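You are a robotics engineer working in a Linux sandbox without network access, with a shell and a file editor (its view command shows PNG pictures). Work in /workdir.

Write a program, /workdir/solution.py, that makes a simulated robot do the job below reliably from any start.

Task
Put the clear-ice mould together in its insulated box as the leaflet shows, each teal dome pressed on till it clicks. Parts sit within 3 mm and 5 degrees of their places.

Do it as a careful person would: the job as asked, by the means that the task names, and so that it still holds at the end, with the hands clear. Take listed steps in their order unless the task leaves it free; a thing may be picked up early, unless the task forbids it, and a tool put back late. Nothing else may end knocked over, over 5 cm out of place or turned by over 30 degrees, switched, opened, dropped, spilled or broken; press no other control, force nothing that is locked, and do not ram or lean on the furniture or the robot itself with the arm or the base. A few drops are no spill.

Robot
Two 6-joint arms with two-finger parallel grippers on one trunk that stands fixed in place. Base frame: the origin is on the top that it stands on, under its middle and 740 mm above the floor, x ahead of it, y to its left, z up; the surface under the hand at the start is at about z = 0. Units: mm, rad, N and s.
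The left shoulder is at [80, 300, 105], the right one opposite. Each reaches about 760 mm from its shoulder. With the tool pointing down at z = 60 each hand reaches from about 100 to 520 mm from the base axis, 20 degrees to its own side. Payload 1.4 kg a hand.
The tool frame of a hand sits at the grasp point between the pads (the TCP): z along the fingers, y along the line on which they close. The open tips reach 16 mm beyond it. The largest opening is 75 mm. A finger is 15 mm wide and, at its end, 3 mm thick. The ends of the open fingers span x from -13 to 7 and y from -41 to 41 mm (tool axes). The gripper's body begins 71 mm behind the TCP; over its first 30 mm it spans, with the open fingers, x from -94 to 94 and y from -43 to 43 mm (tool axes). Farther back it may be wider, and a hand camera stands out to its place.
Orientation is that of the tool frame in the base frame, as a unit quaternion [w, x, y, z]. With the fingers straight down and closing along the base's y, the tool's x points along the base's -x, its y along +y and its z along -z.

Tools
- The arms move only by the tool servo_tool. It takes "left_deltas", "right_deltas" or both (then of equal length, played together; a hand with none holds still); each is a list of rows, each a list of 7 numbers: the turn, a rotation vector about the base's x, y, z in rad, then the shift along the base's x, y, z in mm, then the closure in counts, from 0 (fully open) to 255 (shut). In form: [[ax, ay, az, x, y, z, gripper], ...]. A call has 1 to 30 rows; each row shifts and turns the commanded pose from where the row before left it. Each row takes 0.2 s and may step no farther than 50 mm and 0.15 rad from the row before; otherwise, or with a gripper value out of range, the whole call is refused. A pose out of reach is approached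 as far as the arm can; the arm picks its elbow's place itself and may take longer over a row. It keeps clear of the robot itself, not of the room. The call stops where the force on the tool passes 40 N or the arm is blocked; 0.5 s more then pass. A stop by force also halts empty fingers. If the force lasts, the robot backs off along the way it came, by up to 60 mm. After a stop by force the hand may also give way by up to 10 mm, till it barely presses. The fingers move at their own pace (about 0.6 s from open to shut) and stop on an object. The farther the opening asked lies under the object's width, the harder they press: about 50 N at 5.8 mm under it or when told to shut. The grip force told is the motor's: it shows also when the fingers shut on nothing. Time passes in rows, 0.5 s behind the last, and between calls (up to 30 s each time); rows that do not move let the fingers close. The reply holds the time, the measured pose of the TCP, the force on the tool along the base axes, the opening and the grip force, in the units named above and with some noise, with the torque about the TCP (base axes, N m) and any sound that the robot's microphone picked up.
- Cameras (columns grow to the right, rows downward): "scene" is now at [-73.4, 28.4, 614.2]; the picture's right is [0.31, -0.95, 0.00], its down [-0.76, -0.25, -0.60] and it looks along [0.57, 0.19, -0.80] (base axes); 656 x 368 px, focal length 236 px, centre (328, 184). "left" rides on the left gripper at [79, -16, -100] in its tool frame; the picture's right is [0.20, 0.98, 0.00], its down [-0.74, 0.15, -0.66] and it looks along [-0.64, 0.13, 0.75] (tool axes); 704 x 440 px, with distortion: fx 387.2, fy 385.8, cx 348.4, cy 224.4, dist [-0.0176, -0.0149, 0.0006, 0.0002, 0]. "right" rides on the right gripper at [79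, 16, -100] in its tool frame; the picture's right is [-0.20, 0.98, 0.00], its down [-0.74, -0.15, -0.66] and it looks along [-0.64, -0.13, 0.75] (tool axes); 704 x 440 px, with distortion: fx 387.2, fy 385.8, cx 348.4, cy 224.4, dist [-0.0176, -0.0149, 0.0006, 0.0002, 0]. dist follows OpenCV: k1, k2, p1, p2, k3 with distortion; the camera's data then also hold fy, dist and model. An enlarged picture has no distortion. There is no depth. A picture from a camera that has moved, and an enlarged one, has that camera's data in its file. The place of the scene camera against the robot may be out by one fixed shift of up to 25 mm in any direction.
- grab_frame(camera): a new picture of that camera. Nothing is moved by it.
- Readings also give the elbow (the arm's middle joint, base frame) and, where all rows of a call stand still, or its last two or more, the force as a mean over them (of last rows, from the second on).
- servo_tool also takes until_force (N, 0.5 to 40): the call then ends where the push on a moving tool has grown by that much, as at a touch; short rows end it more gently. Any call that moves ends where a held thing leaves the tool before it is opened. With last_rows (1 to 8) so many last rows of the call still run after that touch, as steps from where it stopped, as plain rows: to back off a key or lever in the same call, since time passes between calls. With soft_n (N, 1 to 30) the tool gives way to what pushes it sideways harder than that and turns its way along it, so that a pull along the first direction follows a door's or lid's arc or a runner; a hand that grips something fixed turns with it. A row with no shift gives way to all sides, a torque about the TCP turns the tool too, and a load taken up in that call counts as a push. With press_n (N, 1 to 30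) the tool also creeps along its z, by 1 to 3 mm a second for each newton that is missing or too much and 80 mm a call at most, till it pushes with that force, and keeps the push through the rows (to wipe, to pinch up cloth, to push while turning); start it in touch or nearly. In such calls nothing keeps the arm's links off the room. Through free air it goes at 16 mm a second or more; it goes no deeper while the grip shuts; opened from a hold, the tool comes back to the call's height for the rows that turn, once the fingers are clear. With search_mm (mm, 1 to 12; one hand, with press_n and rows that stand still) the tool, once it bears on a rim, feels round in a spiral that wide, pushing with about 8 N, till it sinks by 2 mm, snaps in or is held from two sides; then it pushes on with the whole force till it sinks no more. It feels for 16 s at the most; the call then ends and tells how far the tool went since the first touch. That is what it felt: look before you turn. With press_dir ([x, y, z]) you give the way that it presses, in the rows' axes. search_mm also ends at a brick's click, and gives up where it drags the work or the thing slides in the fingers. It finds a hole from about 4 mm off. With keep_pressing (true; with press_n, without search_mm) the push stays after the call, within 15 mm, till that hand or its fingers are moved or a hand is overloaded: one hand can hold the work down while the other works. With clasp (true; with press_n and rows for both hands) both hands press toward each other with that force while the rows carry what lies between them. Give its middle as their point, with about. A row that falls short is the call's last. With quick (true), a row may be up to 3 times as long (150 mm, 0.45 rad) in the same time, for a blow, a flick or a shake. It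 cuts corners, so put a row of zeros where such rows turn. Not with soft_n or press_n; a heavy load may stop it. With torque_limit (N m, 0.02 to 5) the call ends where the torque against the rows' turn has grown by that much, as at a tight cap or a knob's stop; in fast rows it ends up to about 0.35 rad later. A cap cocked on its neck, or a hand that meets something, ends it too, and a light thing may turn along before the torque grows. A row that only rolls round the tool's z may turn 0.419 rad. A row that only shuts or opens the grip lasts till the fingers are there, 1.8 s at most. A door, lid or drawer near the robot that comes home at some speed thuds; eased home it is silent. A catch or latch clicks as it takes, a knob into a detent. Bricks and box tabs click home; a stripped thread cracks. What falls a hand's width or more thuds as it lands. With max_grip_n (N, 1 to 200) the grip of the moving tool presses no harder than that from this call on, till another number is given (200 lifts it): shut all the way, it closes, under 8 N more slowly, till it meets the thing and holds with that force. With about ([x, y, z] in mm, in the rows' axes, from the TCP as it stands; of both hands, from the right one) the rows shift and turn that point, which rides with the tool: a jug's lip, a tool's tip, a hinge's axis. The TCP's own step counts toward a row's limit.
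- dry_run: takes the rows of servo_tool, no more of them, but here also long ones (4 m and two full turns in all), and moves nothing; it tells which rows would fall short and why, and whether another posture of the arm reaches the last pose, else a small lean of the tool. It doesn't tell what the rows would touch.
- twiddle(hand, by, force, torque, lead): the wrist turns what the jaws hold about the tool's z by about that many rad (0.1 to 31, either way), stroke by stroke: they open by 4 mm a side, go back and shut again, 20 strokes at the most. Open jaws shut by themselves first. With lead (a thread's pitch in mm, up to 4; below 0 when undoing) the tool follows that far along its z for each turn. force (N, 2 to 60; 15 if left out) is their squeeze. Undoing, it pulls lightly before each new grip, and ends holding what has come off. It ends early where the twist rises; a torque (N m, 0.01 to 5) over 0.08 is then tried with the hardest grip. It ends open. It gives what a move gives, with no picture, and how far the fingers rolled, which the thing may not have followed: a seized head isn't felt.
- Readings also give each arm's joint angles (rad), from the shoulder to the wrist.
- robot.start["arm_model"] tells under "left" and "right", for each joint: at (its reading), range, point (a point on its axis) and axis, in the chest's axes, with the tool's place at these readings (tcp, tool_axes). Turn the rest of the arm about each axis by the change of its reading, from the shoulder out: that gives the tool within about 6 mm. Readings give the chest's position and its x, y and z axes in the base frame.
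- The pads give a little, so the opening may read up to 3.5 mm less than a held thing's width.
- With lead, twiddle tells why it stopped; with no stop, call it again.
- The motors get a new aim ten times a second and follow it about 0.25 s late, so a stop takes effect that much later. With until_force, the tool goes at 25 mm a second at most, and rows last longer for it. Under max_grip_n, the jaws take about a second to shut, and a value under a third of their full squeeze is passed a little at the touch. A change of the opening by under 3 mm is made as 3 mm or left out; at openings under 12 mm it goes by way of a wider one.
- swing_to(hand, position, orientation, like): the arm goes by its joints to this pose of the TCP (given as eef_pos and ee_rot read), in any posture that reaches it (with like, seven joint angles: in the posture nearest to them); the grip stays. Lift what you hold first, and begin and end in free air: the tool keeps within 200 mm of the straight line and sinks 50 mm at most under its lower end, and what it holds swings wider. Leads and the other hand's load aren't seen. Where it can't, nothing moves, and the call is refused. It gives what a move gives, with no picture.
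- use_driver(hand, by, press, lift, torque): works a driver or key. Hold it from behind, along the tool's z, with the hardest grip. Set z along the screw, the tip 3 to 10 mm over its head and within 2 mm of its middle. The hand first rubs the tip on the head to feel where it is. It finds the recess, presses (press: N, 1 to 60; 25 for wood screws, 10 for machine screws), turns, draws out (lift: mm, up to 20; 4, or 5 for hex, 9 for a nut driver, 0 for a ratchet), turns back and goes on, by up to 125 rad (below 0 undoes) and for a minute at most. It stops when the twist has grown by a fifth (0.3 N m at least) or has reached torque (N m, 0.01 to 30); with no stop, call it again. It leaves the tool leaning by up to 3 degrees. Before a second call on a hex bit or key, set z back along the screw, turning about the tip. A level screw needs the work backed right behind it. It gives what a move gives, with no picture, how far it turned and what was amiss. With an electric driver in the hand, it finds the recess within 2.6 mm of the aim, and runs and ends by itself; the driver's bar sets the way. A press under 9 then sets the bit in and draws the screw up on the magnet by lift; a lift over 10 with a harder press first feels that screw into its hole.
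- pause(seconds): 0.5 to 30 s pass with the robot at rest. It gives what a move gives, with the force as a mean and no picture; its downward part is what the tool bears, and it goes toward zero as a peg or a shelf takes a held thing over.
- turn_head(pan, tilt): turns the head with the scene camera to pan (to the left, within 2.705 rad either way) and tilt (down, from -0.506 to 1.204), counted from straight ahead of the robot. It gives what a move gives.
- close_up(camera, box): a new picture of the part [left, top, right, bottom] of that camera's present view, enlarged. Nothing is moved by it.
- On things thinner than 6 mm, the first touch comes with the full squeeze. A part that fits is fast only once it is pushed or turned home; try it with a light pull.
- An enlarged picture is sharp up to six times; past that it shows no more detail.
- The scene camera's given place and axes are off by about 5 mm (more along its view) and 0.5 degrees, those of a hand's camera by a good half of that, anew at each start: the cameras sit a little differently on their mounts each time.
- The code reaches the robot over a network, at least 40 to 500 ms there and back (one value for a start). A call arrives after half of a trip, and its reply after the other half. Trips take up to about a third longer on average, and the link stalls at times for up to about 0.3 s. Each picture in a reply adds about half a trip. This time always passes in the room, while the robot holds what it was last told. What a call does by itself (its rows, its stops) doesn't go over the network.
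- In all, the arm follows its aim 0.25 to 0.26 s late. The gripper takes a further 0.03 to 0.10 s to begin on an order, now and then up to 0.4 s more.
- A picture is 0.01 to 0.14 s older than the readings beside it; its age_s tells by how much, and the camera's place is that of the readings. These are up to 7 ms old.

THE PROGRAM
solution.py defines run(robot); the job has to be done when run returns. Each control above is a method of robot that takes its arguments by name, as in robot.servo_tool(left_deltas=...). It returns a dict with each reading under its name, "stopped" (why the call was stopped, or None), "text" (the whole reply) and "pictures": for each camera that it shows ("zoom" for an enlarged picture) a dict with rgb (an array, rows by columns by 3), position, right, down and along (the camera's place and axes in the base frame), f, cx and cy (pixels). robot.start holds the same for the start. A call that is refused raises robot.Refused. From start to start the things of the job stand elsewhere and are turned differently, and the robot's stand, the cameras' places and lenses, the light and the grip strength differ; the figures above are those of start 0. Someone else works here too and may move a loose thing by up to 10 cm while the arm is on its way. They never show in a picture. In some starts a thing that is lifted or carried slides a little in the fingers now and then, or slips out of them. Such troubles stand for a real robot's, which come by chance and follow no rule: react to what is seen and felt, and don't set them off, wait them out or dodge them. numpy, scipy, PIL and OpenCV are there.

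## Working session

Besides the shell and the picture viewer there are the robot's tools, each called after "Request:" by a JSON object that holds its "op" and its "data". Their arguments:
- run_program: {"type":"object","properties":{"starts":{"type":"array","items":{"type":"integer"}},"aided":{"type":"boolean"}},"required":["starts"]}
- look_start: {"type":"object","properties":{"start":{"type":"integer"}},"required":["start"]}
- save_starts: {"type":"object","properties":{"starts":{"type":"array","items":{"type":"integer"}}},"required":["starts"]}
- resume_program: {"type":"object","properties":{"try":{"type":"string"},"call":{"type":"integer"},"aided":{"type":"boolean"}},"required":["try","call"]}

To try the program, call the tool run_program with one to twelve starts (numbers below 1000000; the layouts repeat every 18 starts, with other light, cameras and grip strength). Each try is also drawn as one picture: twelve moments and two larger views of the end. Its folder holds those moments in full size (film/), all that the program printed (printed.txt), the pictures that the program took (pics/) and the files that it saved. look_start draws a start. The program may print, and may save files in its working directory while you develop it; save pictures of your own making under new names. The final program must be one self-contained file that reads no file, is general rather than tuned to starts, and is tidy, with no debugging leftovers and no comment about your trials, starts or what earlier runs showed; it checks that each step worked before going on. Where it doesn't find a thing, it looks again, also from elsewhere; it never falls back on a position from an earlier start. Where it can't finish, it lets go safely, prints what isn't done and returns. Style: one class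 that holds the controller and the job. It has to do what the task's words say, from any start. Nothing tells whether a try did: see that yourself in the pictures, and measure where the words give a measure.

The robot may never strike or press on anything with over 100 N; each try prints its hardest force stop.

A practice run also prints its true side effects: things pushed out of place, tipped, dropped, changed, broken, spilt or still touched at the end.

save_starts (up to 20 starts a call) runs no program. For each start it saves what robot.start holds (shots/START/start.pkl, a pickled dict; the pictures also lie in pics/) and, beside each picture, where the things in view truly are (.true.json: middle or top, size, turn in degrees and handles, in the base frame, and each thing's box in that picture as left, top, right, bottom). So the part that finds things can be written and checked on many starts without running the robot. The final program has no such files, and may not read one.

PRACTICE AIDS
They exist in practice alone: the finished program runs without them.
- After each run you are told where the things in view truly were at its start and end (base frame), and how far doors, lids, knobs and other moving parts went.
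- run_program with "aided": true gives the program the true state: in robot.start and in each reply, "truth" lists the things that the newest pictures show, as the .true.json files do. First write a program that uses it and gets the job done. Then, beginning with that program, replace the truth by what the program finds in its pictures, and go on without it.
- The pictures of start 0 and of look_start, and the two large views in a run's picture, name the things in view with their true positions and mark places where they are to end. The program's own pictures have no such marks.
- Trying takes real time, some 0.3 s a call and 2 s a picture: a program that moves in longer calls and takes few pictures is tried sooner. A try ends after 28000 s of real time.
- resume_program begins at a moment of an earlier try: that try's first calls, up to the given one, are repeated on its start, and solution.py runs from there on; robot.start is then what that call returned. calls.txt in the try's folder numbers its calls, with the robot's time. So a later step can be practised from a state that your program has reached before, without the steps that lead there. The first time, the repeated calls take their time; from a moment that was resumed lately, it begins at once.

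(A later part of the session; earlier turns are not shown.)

```bash
cd /workdir/dev; cat kin.py geo.py shapes.py
```

```text
import numpy as np, cv2
from scipy.spatial.transform import Rotation as Rot
from scipy.optimize import least_squares

def rot(v):
    return cv2.Rodrigues(np.asarray(v, float).reshape(3))[0]
def rotvec(R):
    return Rot.from_matrix(R).as_rotvec()
def pose(R=None, p=(0,0,0)):
    T=np.eye(4)
    if R is not None: T[:3,:3]=R
    T[:3,3]=p
    return T
def inv(T):
    return pose(T[:3,:3].T, -T[:3,:3].T@T[:3,3])
def unit(v):
    v=np.asarray(v,float); return v/np.linalg.norm(v)
def ortho(M):
    u,_,vt=np.linalg.svd(M); return u@vt
def quat_R(q):
    return Rot.from_quat([q[1],q[2],q[3],q[0]]).as_matrix()
def R_quat(R):
    q=Rot.from_matrix(R).as_quat(); return [float(q[3]),float(q[0]),float(q[1]),float(q[2])]
def cam_pose(p):
    return pose(ortho(np.array([p['right'],p['down'],p['along']],float).T), p['position'])
def tool_pose(r,h):
    return pose(quat_R(r[h+'_ee_rot']), r[h+'_eef_pos'])
J=[0,1,3,4,5,6]
class Arm:
    def __init__(s,start,h):
        m=start['arm_model'][h]
        s.q0=np.array(m['at'])[J]; s.lo,s.hi=np.array(m['range'])[J].T
        s.pt=np.array(m['point'])[J]+start['chest position']
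        s.ax=np.array([unit(m['axis'][j]) for j in J])
        s.T0=pose(ortho(np.array(m['tool_axes']).T), np.array(m['tcp'])+start['chest position'])
    def chain(s,q):
        T=np.eye(4); P=[];A=[]
        for i in range(6):
            P.append(T[:3,:3]@s.pt[i]+T[:3,3]); A.append(T[:3,:3]@s.ax[i])
            R=rot(s.ax[i]*(q[i]-s.q0[i])); T=T@pose(R,s.pt[i]-R@s.pt[i])
        return T@s.T0,np.array(P),np.array(A)
    def fk(s,q): return s.chain(q)[0]
    def ik(s,T,q=None,margin=0.05):
        q=np.array(s.q0 if q is None else q,float)
        for it in range(60):
            C,P,A=s.chain(q)
            e=np.r_[T[:3,3]-C[:3,3],200*rotvec(T[:3,:3]@C[:3,:3].T)]
            if np.linalg.norm(e)<0.02: break
            Jm=np.vstack([np.cross(A,C[:3,3]-P).T,200*A.T])
            d=np.linalg.solve(Jm.T@Jm+30*np.eye(6),Jm.T@e)
            d*=min(1,0.4/np.abs(d).max())
            qn=np.clip(q+d,s.lo+margin,s.hi-margin)
            if np.abs(qn-q).max()<1e-5: break
            q=qn
        return q,np.linalg.norm(e)
from kin import *
from scipy.spatial import ConvexHull

def apply(T,P): return np.asarray(P,float)@T[:3,:3].T+T[:3,3]
def twist(x): return pose(rot(x[:3]),x[3:6])
def rows_unit(V): return V/np.maximum(np.linalg.norm(V,axis=-1,keepdims=True),1e-9)

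CHANNELS={'light':(.33,.34,.33),'teal':(-1,.6,.4),'blue':(-1,0,1),'yellow':(.5,.5,-1),'orange':(1,-.6,-.4)}
class Picture:
    def __init__(s,p):
        s.rgb=p['rgb']; s.f=np.array([p['f'],p.get('fy',p['f'])],float); s.c=np.array([p['cx'],p['cy']])-.5
        s.dist=np.array(p.get('dist',np.zeros(5)),float); s.told=cam_pose(p); s.h,s.w=s.rgb.shape[:2]; s.cache={}
    def project(s,P):
        z=np.maximum(P[...,2],1.); x=P[...,0]/z; y=P[...,1]/z
        k1,k2,p1,p2,_=s.dist; r2=np.minimum(x*x+y*y,2); g=1+k1*r2+k2*r2*r2
        return np.stack([x*g+2*p1*x*y+p2*(r2+2*x*x),y*g+p1*(r2+2*y*y)+2*p2*x*y],-1)*s.f+s.c
    def rays(s,uv):
        uv=np.asarray(uv,float).reshape(-1,2); d=np.c_[(uv-s.c)/s.f,np.ones(len(uv))]*100
        for _ in range(5): d[:,:2]+=100*(uv-s.project(d))/s.f
        return rows_unit(d)
    def channel(s,name):
        if name not in s.cache:
            s.cache[name]=cv2.GaussianBlur(s.rgb.astype(np.float32)@np.float32(CHANNELS[name]),(0,0),.7)
        return s.cache[name]

def hull(points):
    eq=ConvexHull(np.asarray(points,float)).equations
    return eq[np.unique(eq.round(4),axis=0,return_index=True)[1]]
def hidden(P,eye,solids):
    out=np.zeros(len(P),bool)
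    for eq in solids:
        a=P@eq[:,:3].T+eq[:,3]; b=eq[:,:3]@eye+eq[:,3]
        with np.errstate(all='ignore'): t=a/(a-b)
        enter=np.where((a>0)&(b<=0),t,0).max(1); leave=np.where((a<=0)&(b>0),t,1).min(1)
        out|=(enter<leave)&~((a>0)&(b>0)).any(1)
    return out

class Shape:
    """Edges (point, tangent, the normals of the two faces that meet there), turned surfaces and the solids that hide them."""
    def __init__(s,channel,side=1,crease=True):
        s.channel=channel; s.side=side; s.crease=crease
        s.edges=np.zeros((0,4,3)); s.lathe=np.zeros((0,4)); s.solids=[]
    def line(s,a,b,n1,n2,step=3.):
        a=np.array(a,float); d=np.array(b,float)-a; n=max(1,int(np.linalg.norm(d)/step+.537))
        e=np.tile([a,unit(d),unit(n1),unit(n2)],(n,1,1)); e[:,0]+=((np.arange(n)+.5)/n)[:,None]*d
        s.edges=np.r_[s.edges,e]
    def ring(s,centre,r,n1,n2,n=48):
        a=(np.arange(n)+.3)*2*np.pi/n; o=np.c_[np.cos(a),np.sin(a),0*a]; z=np.array([0,0,1.])
        s.edges=np.r_[s.edges,np.stack([centre+r*o,np.cross(z,o),rows_unit(n1[0]*o+n1[1]*z),rows_unit(n2[0]*o+n2[1]*z)],1)]
    def prism(s,profile,axes,lo,hi,step=3.,skip=None):
        """A counter-clockwise profile in the first two axes, drawn out from lo to hi along the third."""
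        B=np.eye(3)[list(axes)]; p=np.array(profile,float); d=np.roll(p,-1,0)-p
        n=np.c_[d[:,1],-d[:,0]]@B[:2]; p=p@B[:2]; w=B[2]
        for i in range(len(p)):
            for h,m in((lo,-w),(hi,w)): s.line(p[i]+h*w,p[(i+1)%len(p)]+h*w,n[i],m,step)
            if d[i-1,0]*d[i,1]-d[i-1,1]*d[i,0]>0: s.line(p[i]+lo*w,p[i]+hi*w,n[i-1],n[i],step)
    def block(s,profile,axes,lo,hi):
        B=np.eye(3)[list(axes)]
        s.solids.append(hull([np.r_[p,h]@B for p in profile for h in(lo,hi)]))
    def turned(s,profile,step=1.5):
        p=np.array(profile,float)
        for a,b in zip(p[:-1],p[1:]):
            d=b-a; n=max(1,int(np.linalg.norm(d)/step+.537))
            s.lathe=np.r_[s.lathe,np.c_[a+((np.arange(n)+.5)/n)[:,None]*d,np.tile(unit([d[1],-d[0]]),(n,1))]]
    def outline(s,eye):
        """Points, tangents, directions to the inner side, kinds (0 silhouette, 1 crease), polarities, and which are seen."""
        P,T,N1,N2=s.edges.transpose(1,0,2); V=rows_unit(eye-P)
        f1=(N1*V).sum(1); f2=(N2*V).sum(1); both=(f1>0)&(f2>0)
        first=np.where(both,N1[:,2]>N2[:,2],f1>0)[:,None]
        A=np.where(first,N1,N2); B=np.where(first,N2,N1)
        I=np.cross(A,T); I*=-np.sign((I*B).sum(1))[:,None]
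        seen=np.where(both,s.crease&(A[:,2]-B[:,2]>.6)&(A[:,2]>.6)&((A*V).sum(1)>.08),np.maximum(f1,f2)>.03)
        kind=both.astype(int); pol=np.where(both|((A[:,2]>.6)&(s.side==0)),1,s.side)
        lift=P+.3*(N1+N2)
        if len(s.lathe):
            r,z,nr,nz=np.tile(s.lathe,(2,1)).T
            c=(nr*r-nz*(eye[2]-z))/(nr*np.hypot(eye[0],eye[1])+1e-9)
            a=np.arctan2(eye[1],eye[0])+np.repeat([1,-1],len(s.lathe))*np.arccos(np.clip(c,-1,1))
            Q=np.c_[r*np.cos(a),r*np.sin(a),z]; N=np.c_[nr*np.cos(a),nr*np.sin(a),nz]
            P=np.r_[P,Q]; T=np.r_[T,rows_unit(np.cross(N,eye-Q))]; I=np.r_[I,-N]; lift=np.r_[lift,Q+.6*N]
            kind=np.r_[kind,np.zeros(len(Q),int)]; pol=np.r_[pol,np.full(len(Q),s.side)]; seen=np.r_[seen,np.abs(c)<.98]
        seen[seen]=~hidden(lift[seen],eye,s.solids)
        return P,T,I,kind,pol,seen

class Trace:
    """The outline of a shape in one picture, and the picture's edges near it."""
    def __init__(s,pic,shape,T,cover=(),mask=None,spacing=3.):
        s.pic=pic; s.shape=shape; eye=inv(T)[:3,3]
        P,D,I,kind,pol,seen=shape.outline(eye)
        C=apply(T,P); uv=pic.project(C)
        t=pic.project(apply(T,P+.2*D))-uv; tl=np.linalg.norm(t,axis=1)
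        n=np.c_[t[:,1],-t[:,0]]/np.maximum(tl,1e-9)[:,None]
        n*=-np.sign((n*(pic.project(apply(T,P+.2*I))-uv)).sum(1))[:,None]
        seen=seen&(C[:,2]>20)&(uv>3).all(1)&(uv<[pic.w-4,pic.h-4]).all(1)&(tl*C[:,2]>.04*pic.f[0])
        seen[seen]=~hidden(C[seen],np.zeros(3),cover)
        if mask is not None: seen[seen]=~mask[uv[seen,1].astype(int),uv[seen,0].astype(int)]
        i=np.flatnonzero(seen)
        cell=np.c_[uv[i]//spacing,np.round(n[i]*1.2)]
        i=i[np.sort(np.unique(cell,axis=0,return_index=True)[1])] if len(i) else i
        s.index=i; s.P=P[i]; s.uv=uv[i]; s.n=n[i]; s.kind=kind[i]; s.pol=pol[i]; s.depth=C[i,2]
        s.sigma=np.hypot(.45,.12*pic.f[0]/np.maximum(s.depth,1))
    def slopes(s,offsets,shift=(0,0)):
        t=np.c_[-s.n[:,1],s.n[:,0]]; g=np.zeros((len(s.P),len(offsets)),np.float32)
        for kind,name in enumerate((s.shape.channel,'light')):
            k=s.kind==kind
            if not k.any(): continue
            for side in(-1.2,0,1.2):
                for way in(-1,1):
                    at=(s.uv[k,None]+side*t[k,None]+(offsets+.6*way)[:,None]*s.n[k,None]).astype(np.float32)
                    g[k]-=way/3.6*cv2.remap(s.pic.channel(name),at[...,0],at[...,1],cv2.INTER_LINEAR,borderMode=cv2.BORDER_REPLICATE)
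        return np.where(s.pol[:,None]==0,np.abs(g),g*s.pol[:,None])
    def search(s,reach,floor=1.6):
        offsets=np.arange(-reach-1,reach+1.01,.5); g=s.slopes(offsets)
        a,b,c=g[:,:-2],g[:,1:-1],g[:,2:]
        peak=np.where((b>=a)&(b>c)&(b>floor),b,0)
        peak[peak<.2*peak.max(1,keepdims=True)]=0
        best=np.argsort(-peak,1)[:,:3]; pick=lambda m:np.take_along_axis(m,best,1)
        s.strength=pick(peak)
        s.found=offsets[1:-1][best]+.25*pick(a-c)/np.minimum(pick(a-2*b+c),-1e-6)*(s.strength>0)
    def misfit(s,T,soft):
        """Residuals (px), their weights, and their derivative by a twist in the camera's frame."""
        C=apply(T,s.P); e=((s.pic.project(C)-s.uv)*s.n).sum(1)[:,None]-s.found
        scale=np.hypot(soft,2*s.sigma)[:,None]
        score=np.sqrt(s.strength)/(1+(e/scale)**2)
        k=score.argmax(1)[:,None]; e=np.take_along_axis(e,k,1)[:,0]; g=np.take_along_axis(s.strength,k,1)[:,0]
        w=np.minimum(g/5,1)/(1+(e/scale[:,0]*1.6)**2)**2
        m=s.n*s.pic.f/C[:,2:]; G=np.c_[m,-(m*C[:,:2]).sum(1)/C[:,2]]
        s.error=e; s.hit=(g>0)&(np.abs(e)<2.2*s.sigma)
        return e,w/(s.sigma**2+soft**2/4),np.c_[np.cross(C,G),G]

def best_shift(traces,reach,rolls=(0,)):
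    """The turn of the camera that lays the outlines best over the edges of their (one) picture."""
    pic=traces[0].pic; k=max(1.,reach/14); best=(-1,None)
    grads={}
    for name in {'light'}|{t.shape.channel for t in traces}:
        im=cv2.GaussianBlur(cv2.resize(pic.channel(name),None,fx=1/k,fy=1/k,interpolation=cv2.INTER_AREA),(0,0),.8)
        grads[name]=np.pad(np.dstack([cv2.Sobel(im,-1,1,0),cv2.Sobel(im,-1,0,1)])/8,((60,60),(60,60),(0,0)))
    m=int(reach/k); step=np.arange(-m,m+1); mid=np.concatenate([t.uv for t in traces]).mean(0)
    for roll in rolls:
        R=rot([0,0,roll])[:2,:2]; total=np.zeros((len(step),len(step)))
        for t in traces:
            for kind,name in enumerate((t.shape.channel,'light')):
                i=np.flatnonzero(t.kind==kind); i=i[::len(i)//150+1]
                if not len(i): continue
                G=grads[name]
                u,v=np.clip(np.round(((t.uv[i]-mid)@R.T+mid+.5)/k-.5).astype(int)+60,m,np.array(G.shape[1::-1])-m-1).T
                g=G[v[:,None,None]+step[:,None],u[:,None,None]+step]; n=(t.n[i]@R.T)[:,None,None]
                d=-(g*n).sum(-1); size=np.linalg.norm(g,axis=-1); pol=t.pol[i][:,None,None]
                d=np.where(pol==0,np.abs(d),np.maximum(d*pol,0))/(size+1e-6)
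                total+=(d**6*size/(size+4)).sum(0)*(t.kind==kind).sum()/len(i)
        total*=1-.15*(step[:,None]**2+step**2)/m**2
        j=np.unravel_index(total.argmax(),total.shape)
        if total[j]>best[0]: best=(total[j],roll,k*step[[j[1],j[0]]])
    a,b=pic.rays([mid,mid+best[2]])
    return rot(np.cross(a,b))@rot(a*best[1])

def solve(terms,model,info,x=None,reaches=(8,4,2.5),mean=None):
    """Fit the parameters x of model(x), the poses of the terms' shapes in their cameras, to the pictures' edges.
    A term is (picture, shape, cover), where cover(poses) gives the solids in the way. Returns x, its information and the traces."""
    n=len(info); x=np.zeros(n) if x is None else x.copy(); mean=np.zeros(n) if mean is None else mean
    for reach in reaches:
        poses=model(x); traces=[]
        for (pic,shape,cover,*rest),T in zip(terms,poses):
            t=Trace(pic,shape,T,cover(poses) if callable(cover) else cover,*rest); traces.append(t)
            t.gain=max(1,np.sqrt(pic.f[0]/400))
            if len(t.P): t.search(reach*t.gain)
        moved=[model(x+1e-4*d) for d in np.eye(n)]
        D=[]
        for k,T in enumerate(poses):
            M=(np.array([m[k] for m in moved])@inv(T)-np.eye(4))/1e-4
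            D.append(np.c_[M[:,2,1],M[:,0,2],M[:,1,0],M[:,:3,3]].T)
        for soft in reach*np.array([.6,.45,.3,.2,.1])*(reach>3):
            H=info.copy(); b=info@(x-mean)
            for t,T,d in zip(traces,model(x),D):
                if len(t.P):
                    e,w,Jm=t.misfit(T,soft*t.gain); Jm=Jm@d; w=w*.3
                    H+=Jm.T@(w[:,None]*Jm); b+=Jm.T@(w*e)
            x=x-np.linalg.solve(H,b)
    return x,H,traces
def spread(*sigmas):
    return np.diag(1/np.array(sigmas,float)**2)
def moved_solids(T,solids):
    return [eq@inv(T) for eq in solids]
from geo import *
UP=(0,0,1)
def rect(a,b,c,d): return [(a,c),(b,c),(b,d),(a,d)]
def deck_shape(l=117,w=48.92,t=6,pitch=78.05,r=27.6,tab=(15,40,45,26)):
    s=Shape('light',0)
    for (a,b),n in zip((((-l,-w),(l,-w)),((l,-w),(l,w)),((l,w),(-l,w)),((-l,w),(-l,-w))),((0,-1,0),(1,0,0),(0,1,0),(-1,0,0))):
        s.line((*a,t),(*b,t),UP,n)
    for k in(-1,0,1): s.ring((k*pitch,0,t),r,(0,1),(-1,0))
    for k in(-1,1):
        s.block(rect(-tab[0]-.5,tab[0]+.5,k*tab[1]-.5*k,k*tab[2]+.5*k),(0,1,2),t,tab[3]+.5)
    return s
def box_shape(l=135.54,w=67.57,h=77.1,c=4.45,cz=4.3,wall=17.74,floor=15,row=31,gap=2.5,rib=3.27,depth=7.73,top=70.6,tip=1.06,slope=3.9):
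    s=Shape('light',-1,False); X,Y,Z=np.eye(3)
    for u,v,a,b in((X,Y,l,w),(-X,Y,l,w),(Y,X,w,l),(-Y,X,w,l)):
        m=u*cz+Z*c
        s.line(u*a-v*b+Z*(h-cz),u*a+v*b+Z*(h-cz),u,m,4)
        s.line(u*(a-c)-v*(b-c)+Z*h,u*(a-c)+v*(b-c)+Z*h,m,Z,4)
        s.solids.append(hull([u*p+v*k*(b-q)+Z*z for k in(-1,1) for p,q,z in((a,0,0),(a,0,h-cz),(a-c,c,h),(a-wall+c,c,h),(a-wall+.8,0,h-cz),(a-wall+.8,0,0))]))
    for i in(-1,1):
        for j in(-1,1): s.line((i*l,j*w,8),(i*l,j*w,h-cz-2),i*X,j*Y,4)
    g=Shape('light',1,False); g.solids=list(s.solids)
    for end in(-1,1):
        lo,hi=sorted((end*(l-wall-depth),end*(l-wall+.01)))
        for y in(-row,row):
            for k in(-1,1):
                p=[(y+k*a,z) for a,z in((gap,floor),(gap+rib,floor),(gap+rib,top),(gap+rib-tip,top),(gap,top-slope))][::k]
                g.prism(p,(1,2,0),lo,hi,2); g.block(p,(1,2,0),lo,hi)
    g.edges=g.edges[g.edges[:,0,2]>floor+8]
    return s,g
def cup_shape(foot=12,r1=20.5,r2=25,neck=26.6,z0=20,z1=28,R=30,lip=25.8,inner=24.2,h=32):
    s=Shape('blue'); c=lambda z:np.array([0,0,z])
    s.turned([(foot,0),(r1,z0/3),(r2,z0*2/3),(neck,z0)]); s.turned([(R,z0),(R,z1)])
    s.ring(c(z0),R,(1,0),(0,-1)); s.ring(c(z1),R,(0,1),(1,0)); s.ring(c(h),lip,(0,1),(1,0)); s.ring(c(h),inner,(0,1),(-1,0.2))
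    s.solids=[drum(R-.2,z0,z1),drum(lip-.2,z1,h)]
    return s
def drum(r,lo,hi,r2=None):
    a=np.arange(20)*np.pi/10
    return hull(np.r_[np.c_[r*np.cos(a),r*np.sin(a),0*a+lo],np.c_[(r2 or r)*np.cos(a),(r2 or r)*np.sin(a),0*a+hi]])
def dome_shape(R=30,z0=6,a1=29,a2=26.5,a3=22.5,a4=16,z1=30,neck=8.6,h=36,bore=4.6):
    s=Shape('teal'); c=lambda z:np.array([0,0,z])
    s.turned([(R,0),(R,z0),(a1,11),(a2,16),(a3,21),(a4,26),(neck,z1)],1.5); s.turned([(neck,z1+.5),(neck,h)])
    s.ring(c(0),R,(1,0),(0,-1)); s.ring(c(h),neck,(0,1),(1,0),32); s.ring(c(h),bore,(0,1),(-1,0.3),20)
    s.solids=[drum(neck-.1,z1,h),drum(R-1.2,0,z0+4),drum(R-1.2,z0+4,21,a3-.8),drum(a3-.8,21,z1-.5,neck)]
    return s
def vent_shape(R=9,inner=7.5,z0=11,h=25,stem=3.5):
    s=Shape('yellow'); c=lambda z:np.array([0,0,z])
    s.turned([(stem,1),(stem,z0)],1); s.turned([(R,z0),(R,h)],1)
    s.ring(c(z0),R,(1,0),(0,-1),32); s.ring(c(h),R,(0,1),(1,0),32); s.ring(c(h),inner,(0,1),(-1,0),32); s.ring(c(0),stem,(1,0),(0,-1),12)
    s.solids=[drum(R-.05,z0,h)]
    return s
```

```bash
cd /workdir/dev; cat ex_base.py ex4.py f3.py k2.py dbg.py mont.py bundle.py; ls ../runs ../runs/*/ | head -80
```

```text
import pickle, time
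np.set_printoptions(precision=2,suppress=True,linewidth=160)
DOWN=np.diag([-1.,1,-1])
class X:
    def __init__(s,robot):
        s.robot=robot; s.r=robot.start; s.arm={h:Arm(robot.start,h) for h in('left','right')}
        s.cam={h:inv(tool_pose(s.r,h))@cam_pose(s.r['pictures'][h]) for h in s.arm}
        s.log=[]; s.cmd={}; s.grip={'left':0,'right':0}; s.keep('start',s.r)
    def keep(s,tag,r):
        s.log.append((tag,r)); return r
    def q(s,h): return np.array(s.r[h+'_joint angles'])[J]
    def view_pose(s,h,P,d,L,zmin=110):
        d=unit(d); P=np.array(P,float); best=None
        x=unit(np.cross(d,[0.3,0.9,0.1]))
        for roll in np.radians(np.arange(0,360,10)):
            xx=rot(d*roll)@x
            T=pose(np.array([xx,np.cross(d,xx),d]).T,P-L*d)@inv(s.cam[h])
            pts=np.array([[0,41,16],[0,-41,16],[94,43,-71],[94,-43,-71],[-40,43,-71],[-40,-43,-71]])@T[:3,:3].T+T[:3,3]
            if pts[:,2].min()<zmin: continue
            q,e=s.arm[h].ik(T)
            if e>.1: continue
            c=np.abs(q-s.arm[h].q0).sum()
            if best is None or c<best[0]: best=(c,T,q)
        return best and best[1:]
    def swing(s,h,T,q=None):
        if q is None: q,e=s.arm[h].ik(T)
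        t=time.time()
        try:
            s.r=s.robot.swing_to(hand=h,position=[float(x) for x in T[:3,3]],orientation=R_quat(T[:3,:3]),like=[float(x) for x in np.insert(q,2,0)])
        except s.robot.Refused as e:
            print('refused',e); return False
        s.cmd[h]=T.copy(); s.go(h,T)
        return True
    def go(s,h,T,n=1,**kw):
        C=s.cmd[h]; w=rotvec(T[:3,:3]@C[:3,:3].T); d=T[:3,3]-C[:3,3]
        n=max(n,int(np.ceil(max(np.linalg.norm(w)/.12,np.linalg.norm(d)/30))))
        s.r=s.robot.servo_tool(**{h+'_deltas':[[float(v) for v in np.r_[w,d]/n]+[s.grip[h]]]*n},**kw); s.cmd[h]=T.copy()
        if s.r['stopped']: print('stopped',s.r['stopped'])
    def zoom(s,h,P,w,tag='z'):
        C=inv(tool_pose(s.r,h)@s.cam[h]); p=C[:3,:3]@P+C[:3,3]; u=348+387*p[0]/p[2]; v=224+387*p[1]/p[2]
        u=np.clip(u,w,704-w); v=np.clip(v,w*.625,440-w*.625)
        s.shot(h,tag,[int(u-w),int(v-w*.625),int(u+w),int(v+w*.625)])
    def shot(s,h,tag='',box=None):
        t=time.time()
        r=s.robot.grab_frame(camera=h) if box is None else s.robot.close_up(camera=h,box=box)
        s.keep(tag,r); r['cmd']=dict(s.cmd); r['read']={k:v for k,v in s.r.items() if k not in('pictures','text')}
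        return r
    def view(s,h,P,d,L,tag='',zmin=110):
        b=s.view_pose(h,P,d,L,zmin)
        if b is None: print('no view',tag,P,d,L); return False
        if s.swing(h,*b): s.shot(h,tag); return True
    def save(s):
        pickle.dump(s.log,open('log.pkl','wb'))
def run(robot):
    x=X(robot)
    x.swing('right',pose(DOWN,[330,-294,160]))
    for P,w in (([238,-148,13],60),([288,-33,16],70),([250,-238,18],70)):
        for d,L in(((.5,.6,-.22),300),((.5,.5,-.5),280)):
            if x.view('right',P,d,L,'round',zmin=45): x.zoom('right',np.array(P),w)
            x.swing('right',pose(DOWN,[250,-294,160]))
    x.swing('left',pose(DOWN,[330,294,160]))
    x.swing('left',pose(rot([0,0,-.9])@DOWN,[170,60,150]))
    x.swing('right',pose(DOWN,[160,-230,150]))
    for g in (0,60,130,190,245):
        x.grip={'left':g,'right':g}
        for h in('left','right'):
            x.go(h,x.cmd[h],4); x.shot(h,'fing%d'%g)
        print(g,x.r['left_finger_gap'],x.r['right_finger_gap'])
    x.grip={'left':0,'right':0}; x.go('left',x.cmd['left'],4); x.go('right',x.cmd['right'],4)
    for yaw in(0,-np.pi/2):
        x.swing('left',pose(rot([0,0,yaw-.2])@DOWN,[250,130,120]))
        for d in((0.1,1,-.15),(0,1,-.5)):
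            if x.view('right',[250,130,170],d,330,'gripper'): x.zoom('right',np.array([250,130,150]),130)
    x.swing('right',pose(DOWN,[250,-294,160]))
    h='left'; x.grip[h]=255
    T=pose(rot([0,0,-.5])@rot([0,-.5,0])@DOWN,[300,270,60]); x.swing(h,T)
    rec=[]
    for dz in list(range(-30,-100,-8))+[-60,-30,0]:
        x.go(h,pose(T[:3,:3],T[:3,3]+[0,0,dz]),3); x.go(h,x.cmd[h],3); rec.append((x.cmd[h],{k:v for k,v in x.r.items() if k!='pictures'}))
        if x.r['left_contact_force'][2]>30 or x.r['stopped']: break
    x.go(h,T,3)
    pickle.dump(rec,open('press.pkl','wb'))
    x.save()
from geo import *
from dbg import *
import pickle
from mont import montage
np.set_printoptions(precision=2,suppress=True,linewidth=180)
L=pickle.load(open('../runs/007_start9/log.pkl','rb'))
def nominal(h):
    k=1 if h=='left' else -1
    return pose(ortho(np.array([[.2026*k,-.7384,-.6432],[.9793,.153*k,.1328*k],[0,-.6568,.7541]])),[78.7,-16.3*k,-100])
def fingers(v,gap):
    s=Shape('light',-1,False)
    inner=v[:8].reshape(4,2); outer=v[8:].reshape(4,3)
    for k in(-1,1):
        I=[np.array([x,k*gap/2,z]) for x,z in inner]; O=[np.array([x,k*(gap/2+t),z]) for x,t,z in outer]
        for a,b in zip(I[:-1],I[1:]):
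            d=b-a; s.line(a+.12*d,b-.12*d,(0,-k,0),(d[2],0,-d[0]),np.linalg.norm(d)*.76/10)
        for a,b in zip(O[:-1],O[1:]):
            d=b-a; s.line(a+.15*d,b-.15*d,(1,0,0),(-.6,k,0),np.linalg.norm(d)*.7/10)
        d=O[0]-I[0]; s.line(I[0]+.2*d,O[0]-.2*d,(1,0,0),(0,0,1),np.linalg.norm(d)*.2)
    return s
v=np.array([3,16,-8,14,-24,-6,-43,-42, 4,3,15.5, 5,4.5,-4, 7,10,-24, 7,23,-54.]); v0=v.copy()
obs=[]; 
for k in range(18):
    s=pickle.load(open(f'../shots/{k}/start.pkl','rb'))
    for h in('left','right'): obs.append((Picture(s['pictures'][h]),(k,h),75))
for i,g in((3,75),(4,75),(5,57),(6,57),(7,37),(8,37)):
    h=list(L[i][1]['pictures'])[0]; obs.append((Picture(L[i][1]['pictures'][h]),(9,h),g))
keys=sorted({o[1] for o in obs}); X={k:np.zeros(6) for k in keys}; n=len(v)
pri=np.r_[[1/.004**2]*3,[1/2**2]*3]
for reach in(14,14,12,12,10,8,8,6,5,4,4,3,3,2.5):
    H=np.diag(np.r_[np.full(n,.1),np.tile(pri,len(keys))]); g=H@np.r_[v-v0,np.concatenate([X[k] for k in keys])]; trs=[]
    sh={gp:fingers(v,gp) for gp in(75,57,37)}; dP={gp:[(fingers(v+1e-3*d,gp).edges[:,0]-sh[gp].edges[:,0]) for d in np.eye(n)] for gp in sh}
    for pic,key,gp in obs:
        W=twist(X[key])@inv(nominal(key[1])); t=Trace(pic,sh[gp],W,spacing=1); t.search(reach); trs.append(t)
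        e,w,Jc=t.misfit(W,.35*reach*(reach>3)); u0=pic.project(apply(W,t.P))
        Js=np.array([((pic.project(apply(W,t.P+d[t.index]))-u0)*t.n).sum(1)/1e-3 for d in dP[gp]]).T
        ix=np.r_[np.arange(n),n+6*keys.index(key)+np.arange(6)]; Jm=np.c_[Js,Jc]
        H[np.ix_(ix,ix)]+=Jm.T@(w[:,None]*Jm); g[ix]+=Jm.T@(w*e)
    d=-np.linalg.solve(H,g); v+=d[:n]
    for a,k in enumerate(keys): X[k]+=d[n+6*a:n+6*a+6]
print(v[:8].reshape(4,2).round(2).tolist(),v[8:].reshape(4,3).round(2).tolist()); print(np.array([t.hit.mean() for t in trs]))
A=np.array([X[k] for k in keys]); print(np.degrees(A[:,:3].std(0)),A[:,3:].std(0),A[:,3:].mean(0),np.abs(A[:,3:]).max(0)); print(X[9,'left'],X[9,'right'])
montage([draw([trs[i]]) for i in(0,7,-4,-1)],'../pics/m.png',2)
from geo import *
import pickle
np.set_printoptions(precision=2,suppress=True,linewidth=180)
L=pickle.load(open('../runs/006_start9/log.pkl','rb')); cams=pickle.load(open('g2.pkl','rb')); S=L[0][1]
def nominal(h):
    k=1 if h=='left' else -1
    return pose(ortho(np.array([[.2026*k,-.7384,-.6432],[.9793,.153*k,.1328*k],[0,-.6568,.7541]])),[78.7,-16.3*k,-100])
X={'left':[0,0,0,-1.42,1.09,-1.54],'right':[0,0,0,-2.11,1.7,-.64]}
for h in('left','right'):
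    a=Arm(S,h); D=[]
    for i,W in cams.items():
        r=L[i][1]
        if h not in r['pictures'] or 28<i<52 or i==9: continue
        T=cam_pose(r['pictures'][h])@inv(nominal(h)); Tt=inv(W)@twist(np.array(X[h]))@inv(nominal(h))
        q=np.array(r['read'][h+'_joint angles'])[J]; F,P,A=a.chain(q)
        D.append((q,T,np.r_[200*rotvec(Tt[:3,:3]@T[:3,:3].T),Tt[:3,3]-T[:3,3]],P,A,F))
    def feats(names,q,T,P,A):
        p=T[:3,3]; Jm=np.vstack([200*A.T,np.cross(A,p-P).T]); out=[]
        if 'off' in names: out.append(Jm*.02)
        if 'sag' in names:
            com=[(P[1]+P[2])/2,(P[2]+P[3])/2,P[4],p-110*T[:3,2]]; m=[1.2,1,.5,.9]
            tau=np.array([sum(mm*np.cross(c-P[j],[0,0,-9.8])@A[j] for k,(c,mm) in enumerate(zip(com,m)) if k>=min(j-1,3))/1000 for j in range(1,5)])
            out.append(Jm[:,1:5]*tau*np.array([.005,.005,.02,.02]))
        if 'base' in names:
            out.append(np.vstack([200*np.eye(3),np.cross(np.eye(3),p-P[0]).T])*.01); out.append(np.vstack([np.zeros((3,3)),np.eye(3)])*3)
        if 'tool' in names:
            R=T[:3,:3]; out.append(np.vstack([200*R,np.zeros((3,3))])*.02); out.append(np.vstack([np.zeros((3,3)),R])*3)
        if 'scale' in names: out.append(Jm*(q-a.q0)*.01)
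        return np.hstack(out)
    for names in('off','off sag','off sag base','off sag tool','off sag base tool','off sag base tool scale'):
        Fm=[feats(names,q,T,P,A) for q,T,e,P,A,F in D]; Y=[d[2] for d in D]
        fit=lambda ks:np.linalg.solve(sum(Fm[k].T@Fm[k] for k in ks)/.25+np.eye(Fm[0].shape[1]),sum(Fm[k].T@Y[k] for k in ks)/.25)
        res=np.array([Y[k]-Fm[k]@fit([j for j in range(len(D)) if j!=k]) for k in range(len(D))])
        print(h,names,'LOO rms',res.std(0),fit(range(len(D))) if names in('off sag base tool',) else '')
    print('fk-vs-read',np.array([np.r_[200*rotvec(d[1][:3,:3]@d[5][:3,:3].T),d[1][:3,3]-d[5][:3,3]] for d in D])[:8])
from geo import *
def draw(traces,scale=1,base=None):
    im=cv2.resize(traces[0].pic.rgb,None,fx=scale,fy=scale,interpolation=cv2.INTER_CUBIC) if base is None else base
    for t in traces:
        hit=getattr(t,'hit',np.zeros(len(t.P),bool))
        for p,h in zip(t.uv,hit):
            cv2.circle(im,tuple(np.round((p+.5)*scale-.5).astype(int).tolist()),1,(0,255,0) if h else (255,0,0),-1 if scale>1 else 1)
    return im
def dev_mask(hand):
    m=np.zeros((440,704),np.uint8)
    for poly in ([(236,145),(245,160),(190,440),(60,440),(0,350),(110,255)],[(450,180),(466,190),(590,340),(640,440),(330,440),(350,392),(418,392),(425,240)]):
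        p=np.array(poly)
        if hand=='right': p[:,0]=697-p[:,0]
        cv2.fillPoly(m,[p],1)
    return cv2.dilate(m,np.ones((7,7)))>0
import sys,pickle,numpy as np,cv2
def montage(ims,path,cols=2,scale=1.0,labels=None):
    h=max(i.shape[0] for i in ims); w=max(i.shape[1] for i in ims)
    rows=(len(ims)+cols-1)//cols
    W=np.zeros((rows*h,cols*w,3),np.uint8)
    for k,i in enumerate(ims):
        i=np.ascontiguousarray(i).copy()
        if labels: cv2.putText(i,str(labels[k]),(5,20),0,0.6,(255,255,0),2)
        W[(k//cols)*h:(k//cols)*h+i.shape[0],(k%cols)*w:(k%cols)*w+i.shape[1]]=i
    if scale!=1: W=cv2.resize(W,None,fx=scale,fy=scale,interpolation=cv2.INTER_AREA if scale<1 else cv2.INTER_CUBIC)
    cv2.imwrite(path,W[...,::-1])
if __name__=='__main__':
    log=pickle.load(open(sys.argv[1]+'/log.pkl','rb'))
    idx=[int(a) for a in sys.argv[2].split(',')]
    montage([list(log[i][1]['pictures'].values())[0]['rgb'] for i in idx],'/workdir/pics/m.png',int(sys.argv[3]) if len(sys.argv)>3 else 2,float(sys.argv[4]) if len(sys.argv)>4 else 1,idx)
from geo import *
from dbg import *
def bundle(obs,cams,build,par,free,iters=(5,4,3,2.5,2.5),campri=(.05,10),verbose=True):
    """obs: list of (pic,camkey,mask); build(par)-> list of (shape,T_world) ; cams: dict key->W"""
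    keys=sorted(cams); n=len(free)
    for reach in iters:
        base=build(par); pert=[]
        for k in free:
            p=dict(par); p[k]+=1e-3; pert.append(build(p))
        N=n+6*len(keys); rows=[]; out=[]
        for pic,key,mask in obs:
            W=cams[key]; trs=[]
            for j,(sh,T) in enumerate(base):
                cover=[e for jj,(s2,T2) in enumerate(base) if jj!=j and getattr(s2,'hides',0) and not getattr(sh,'inner',0) for e in moved_solids(W@T2,s2.solids)]
                t=Trace(pic,sh,W@T,cover,mask)
                if not len(t.P): continue
                t.gain=max(1,np.sqrt(pic.f[0]/400)); t.search(reach*t.gain); trs.append(t)
                e,w,Jc=t.misfit(W@T,.25*reach*t.gain*(reach>3))
                u0=pic.project(apply(W@T,t.P)); Js=np.zeros((len(e),n))
                for a,b in enumerate(pert):
                    s2,T2=b[j]; P2=s2.outline(inv(W@T)[:3,3])[0] if len(s2.lathe) else s2.edges[:,0]
                    Js[:,a]=((pic.project(apply(W@T2,P2[t.index]))-u0)*t.n).sum(1)/1e-3
                rows.append((keys.index(key),e,w,Js,Jc))
            out.append(trs)
        H=np.diag(np.r_[np.full(n,.25),np.tile([campri[0]**-2]*3+[campri[1]**-2]*3,len(keys))]); g=np.zeros(N)
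        for k,e,w,Js,Jc in rows:
            ix=np.r_[np.arange(n),n+6*k+np.arange(6)]; Jm=np.c_[Js,Jc]
            H[np.ix_(ix,ix)]+=Jm.T@(w[:,None]*Jm); g[ix]+=Jm.T@(w*e)
        d=-np.linalg.solve(H,g)
        for a,k in enumerate(free): par[k]+=d[a]
        for a,k in enumerate(keys): cams[k]=twist(d[n+6*a:n+6*a+6])@cams[k]
    sd=np.sqrt(np.diag(np.linalg.inv(H)))
    if verbose: print(' '.join(f'{k}={par[k]:.2f}({sd[a]:.2f})' for a,k in enumerate(free)),'hit',np.mean(np.concatenate([t.hit for o in out for t in o])))
    return out
../runs:
002_start0
003_start9
004_start5
004_start9
005_start9
006_start9
007_start9

../runs/002_start0/:
calls.txt
film
film.png
pics
printed.txt
solution.py

../runs/003_start9/:
calls.txt
film
film.png
log.pkl
pics
printed.txt
solution.py

../runs/004_start5/:
calls.txt
film
film.png
pics
printed.txt
solution.py

../runs/004_start9/:
calls.txt
film
film.png
pics
printed.txt
solution.py

../runs/005_start9/:
calls.txt
film
film.png
pics
printed.txt
solution.py

../runs/006_start9/:
calls.txt
film
film.png
log.pkl
pics
printed.txt
solution.py

../runs/007_start9/:
calls.txt
film
film.png
log.pkl
pics
press.pkl
printed.txt
solution.py
```

View /workdir/start0/pics/000_scene.png

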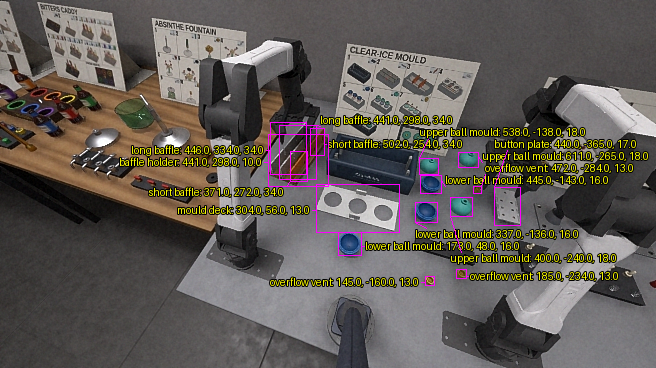

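```bash
cd /workdir; python3 - <<'E'
import json,glob
for k in range(18):
    seen={}
    L=json.load(open(f'shots/{k}/pics/000_scene.true.json'))
    if k==0: print(json.dumps(L)[:900])
    break
import pickle
for r in('003','006','007'):
    L=pickle.load(open(f'runs/{r}_start9/log.pkl','rb'))
    print(r,[(i,t,list(x['pictures'])[0][0]) for i,(t,x) in enumerate(L)])
E
```

```text
{"time_s": 0.0, "things": [{"name": "long baffle", "centre": [446.0, 334.0, 34.0], "size": [234.0, 4.0, 56.0], "yaw": 172.0, "tilt": 0, "foot_top_z": [6.0, 62.0], "box": [270, 122, 306, 174]}, {"name": "short baffle", "centre": [371.0, 272.0, 34.0], "size": [98.0, 4.0, 56.0], "yaw": 172.0, "tilt": 0, "foot_top_z": [6.0, 62.0], "box": [290, 151, 307, 181]}, {"name": "long baffle", "centre": [441.0, 298.0, 34.0], "size": [234.0, 4.0, 56.0], "yaw": 172.0, "tilt": 0, "foot_top_z": [6.0, 62.0], "box": [279, 125, 316, 179]}, {"name": "short baffle", "centre": [502.0, 254.0, 34.0], "size": [98.0, 4.0, 56.0], "yaw": 172.0, "tilt": 0, "foot_top_z": [6.0, 62.0], "box": [310, 128, 324, 155]}, {"name": "mould deck", "centre": [304.0, 56.0, 13.0], "size": [234.0, 98.0, 26.0], "yaw": -89.0, "tilt": 0, "foot_top_z": [0.0, 26.0], "box": [316, 184, 399, 232]}, {"name": "lower ball mould", "centre": [337.
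003 [(0, 'start', 's'), (1, 'box', 'l'), (2, 'box', 'l'), (3, 'box', 'l'), (4, 'box', 'l'), (5, 'box', 'l'), (6, 'holder', 'l'), (7, 'holder', 'l'), (8, 'round', 'r'), (9, 'z', 'z'), (10, 'round', 'r'), (11, 'z', 'z'), (12, 'round', 'r'), (13, 'z', 'z'), (14, 'round', 'r'), (15, 'z', 'z'), (16, 'round', 'r'), (17, 'z', 'z'), (18, 'round', 'r'), (19, 'z', 'z'), (20, 'round', 'r'), (21, 'z', 'z')]
006 [(0, 'start', 's'), (1, 'cal', 'l'), (2, 'z', 'z'), (3, 'cal', 'l'), (4, 'z', 'z'), (5, 'cal', 'l'), (6, 'z', 'z'), (7, 'cal', 'l'), (8, 'z', 'z'), (9, 'cal', 'l'), (10, 'z', 'z'), (11, 'holder', 'l'), (12, 'z', 'z'), (13, 'holder', 'l'), (14, 'z', 'z'), (15, 'cal', 'l'), (16, 'cal', 'l'), (17, 'cal', 'l'), (18, 'cal', 'l'), (19, 'cal', 'l'), (20, 'cal', 'l'), (21, 'cal', 'l'), (22, 'cal', 'l'), (23, 'cal', 'l'), (24, 'cal', 'l'), (25, 'cal', 'l'), (26, 'cal', 'l'), (27, 'play', 'l'), (28, 'play', 'l'), (29, 'play', 'l'), (30, 'play', 'l'), (31, 'play', 'l'), (32, 'play', 'l'), (33, 'play', 'l'), (34, 'play', 'l'), (35, 'play', 'l'), (36, 'play', 'l'), (37, 'play', 'l'), (38, 'play', 'l'), (39, 'play', 'l'), (40, 'play', 'l'), (41, 'play', 'l'), (42, 'play', 'l'), (43, 'play', 'l'), (44, 'play', 'l'), (45, 'play', 'l'), (46, 'play', 'l'), (47, 'play', 'l'), (48, 'play', 'l'), (49, 'play', 'l'), (50, 'play', 'l'), (51, 'play', 'l'), (52, 'cal', 'r'), (53, 'cal', 'r'), (54, 'cal', 'r'), (55, 'cal', 'r'), (56, 'cal', 'r'), (57, 'cal', 'r'), (58, 'cal', 'r'), (59, 'cal', 'r'), (60, 'scene', 's'), (61, 'z', 'z'), (62, 'z', 'z')]
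007 [(0, 'start', 's'), (1, 'round', 'r'), (2, 'z', 'z'), (3, 'fing0', 'l'), (4, 'fing0', 'r'), (5, 'fing60', 'l'), (6, 'fing60', 'r'), (7, 'fing130', 'l'), (8, 'fing130', 'r'), (9, 'fing190', 'l'), (10, 'fing190', 'r'), (11, 'fing245', 'l'), (12, 'fing245', 'r'), (13, 'gripper', 'r'), (14, 'z', 'z'), (15, 'gripper', 'r'), (16, 'z', 'z'), (17, 'gripper', 'r'), (18, 'z', 'z'), (19, 'gripper', 'r'), (20, 'z', 'z')]
```

```bash
cd /workdir; rm -f pics/m.png; python3 dev/mont.py runs/006_start9 11,12,13,14,1,2 2; python3 - <<'E'
import json,glob,pickle
for k in range(18):
    th={}
    for c in('scene','left','right'):
        for t in json.load(open(f'shots/{k}/pics/000_{c}.true.json'))['things']:
            th[(t['name'],tuple(t['centre']))]=t
    out={}
    for (n,c),t in th.items():
        n={'long baffle':'L','short baffle':'S','mould deck':'deck','lower ball mould':'cup','upper ball mould':'dome','overflow vent':'vent','insulated box':'box','button plate':'plate'}.get(n)
        if n: out.setdefault(n,[]).append('(%d,%d%s)'%(c[0],c[1],',%d'%t['yaw'] if n in('L','deck') else ''))
    print(k,' '.join(n+''.join(out[n]) for n in('plate','L','deck','cup','dome','vent') if n in out))
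E
```

```text
0 plate(440,-365) L(446,334,172)(441,298,172) deck(304,56,-89) cup(337,-136)(173,48)(445,-143) dome(538,-138)(400,-240)(611,-265) vent(145,-160)(185,-234)(472,-284)
1 plate(440,-415) L(442,296,-174)(446,260,-174) deck(310,-9,-93) cup(324,-197)(440,-202)(307,-379) dome(331,-287)(502,-312)(539,-187) vent(189,28)(197,-242)(636,-286)
2 plate(440,-315) L(414,367,-174)(418,331,-174) deck(318,126,-90) cup(108,-130)(429,-110)(544,-129) dome(326,-168)(317,-67)(621,-233) vent(218,193)(404,-185)(201,-291)
3 plate(440,-265) L(397,434,-170)(404,399,-170) deck(307,134,-96) cup(319,-168)(311,-74)(526,-38) dome(166,-11)(424,-181)(415,-61) vent(136,-90)(205,174)(598,-163)
4 plate(440,-265) L(460,419,171)(454,384,171) deck(305,177,-92) cup(351,-171)(446,-163)(530,-67) dome(111,34)(672,-154)(342,-65) vent(222,296)(123,-54)(160,-157)
5 plate(440,-415) L(398,292,177)(396,256,177) deck(199,-6,95) cup(50,-137)(387,-202)(516,-218) dome(325,-318)(429,-316)(575,-329) vent(187,-203)(297,-106)(307,-193)
6 plate(440,-415) L(409,311,-174)(413,275,-174) deck(170,101,171) cup(163,-301)(494,-228)(604,-292) dome(304,-45)(329,-218)(388,-311) vent(329,-394)(109,-78)(318,-125)
7 plate(390,-265) L(260,432,-179)(261,396,-179) deck(201,122,107) cup(277,-52)(356,-51)(455,-54) dome(278,-142)(400,-133)(528,-186) vent(129,-183)(237,-231)(96,-45)
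8 plate(440,-315) L(364,366,179)(364,330,179) deck(261,68,-180) cup(136,-41)(416,-124)(524,-126) dome(316,-156)(443,-205)(623,-153) vent(96,-141)(321,176)(298,-275)
9 plate(390,-265) L(362,442,-160)(374,408,-160) deck(250,150,-90) cup(288,-33)(417,-46)(355,-140) dome(145,195)(250,-238)(549,-153) vent(40,-86)(142,-224)(238,-148)
10 plate(440,-315) L(388,387,-167)(396,352,-167) deck(196,88,-126) cup(345,-129)(447,-148)(532,-139) dome(315,-218)(114,-129)(636,-206) vent(178,-157)(195,-91)(543,-218)
11 plate(440,-365) L(384,338,-171)(389,302,-171) deck(304,95,-84) cup(169,15)(330,-96)(463,-154) dome(327,-255)(470,-273)(635,-298) vent(148,-194)(169,-141)(177,-257)
12 L(366,675,-170)(372,640,-170) deck(303,387,94) cup(354,152)(144,458)(505,178) dome(304,18)(137,212)(472,96) vent(165,40)(349,224)(411,60)
13 plate(440,-315) L(385,406,-167)(393,371,-167) deck(310,90,-95) cup(165,-23)(375,-191)(309,-290) dome(506,-103)(166,-183)(478,-209) vent(211,216)(373,-82)(583,-167)
14 plate(440,-365) L(388,356,-169)(395,321,-169) deck(218,105,35) cup(313,-127)(423,-168)(502,-171) dome(320,-232)(297,-326)(580,-273) vent(235,-34)(177,-46)(478,-249)
15 plate(440,-315) L(349,368,-169)(356,332,-169) deck(310,76,-90) cup(123,-142)(430,-189)(510,-126) dome(272,-278)(655,-156)(553,-221) vent(357,-193)(316,-88)(179,-11)
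16 plate(440,-315) L(404,361,173)(400,325,173) deck(305,116,-81) cup(316,-69)(472,-94)(641,-178) dome(324,-185)(229,-281)(422,-203) vent(92,-98)(299,-287)(159,50)
17 plate(440,-265) L(382,426,-169)(389,390,-169) deck(207,135,-74) cup(316,-55)(413,-59)(579,-71) dome(321,-207)(444,-168)(551,-184) vent(335,235)(322,76)(120,-83)
```

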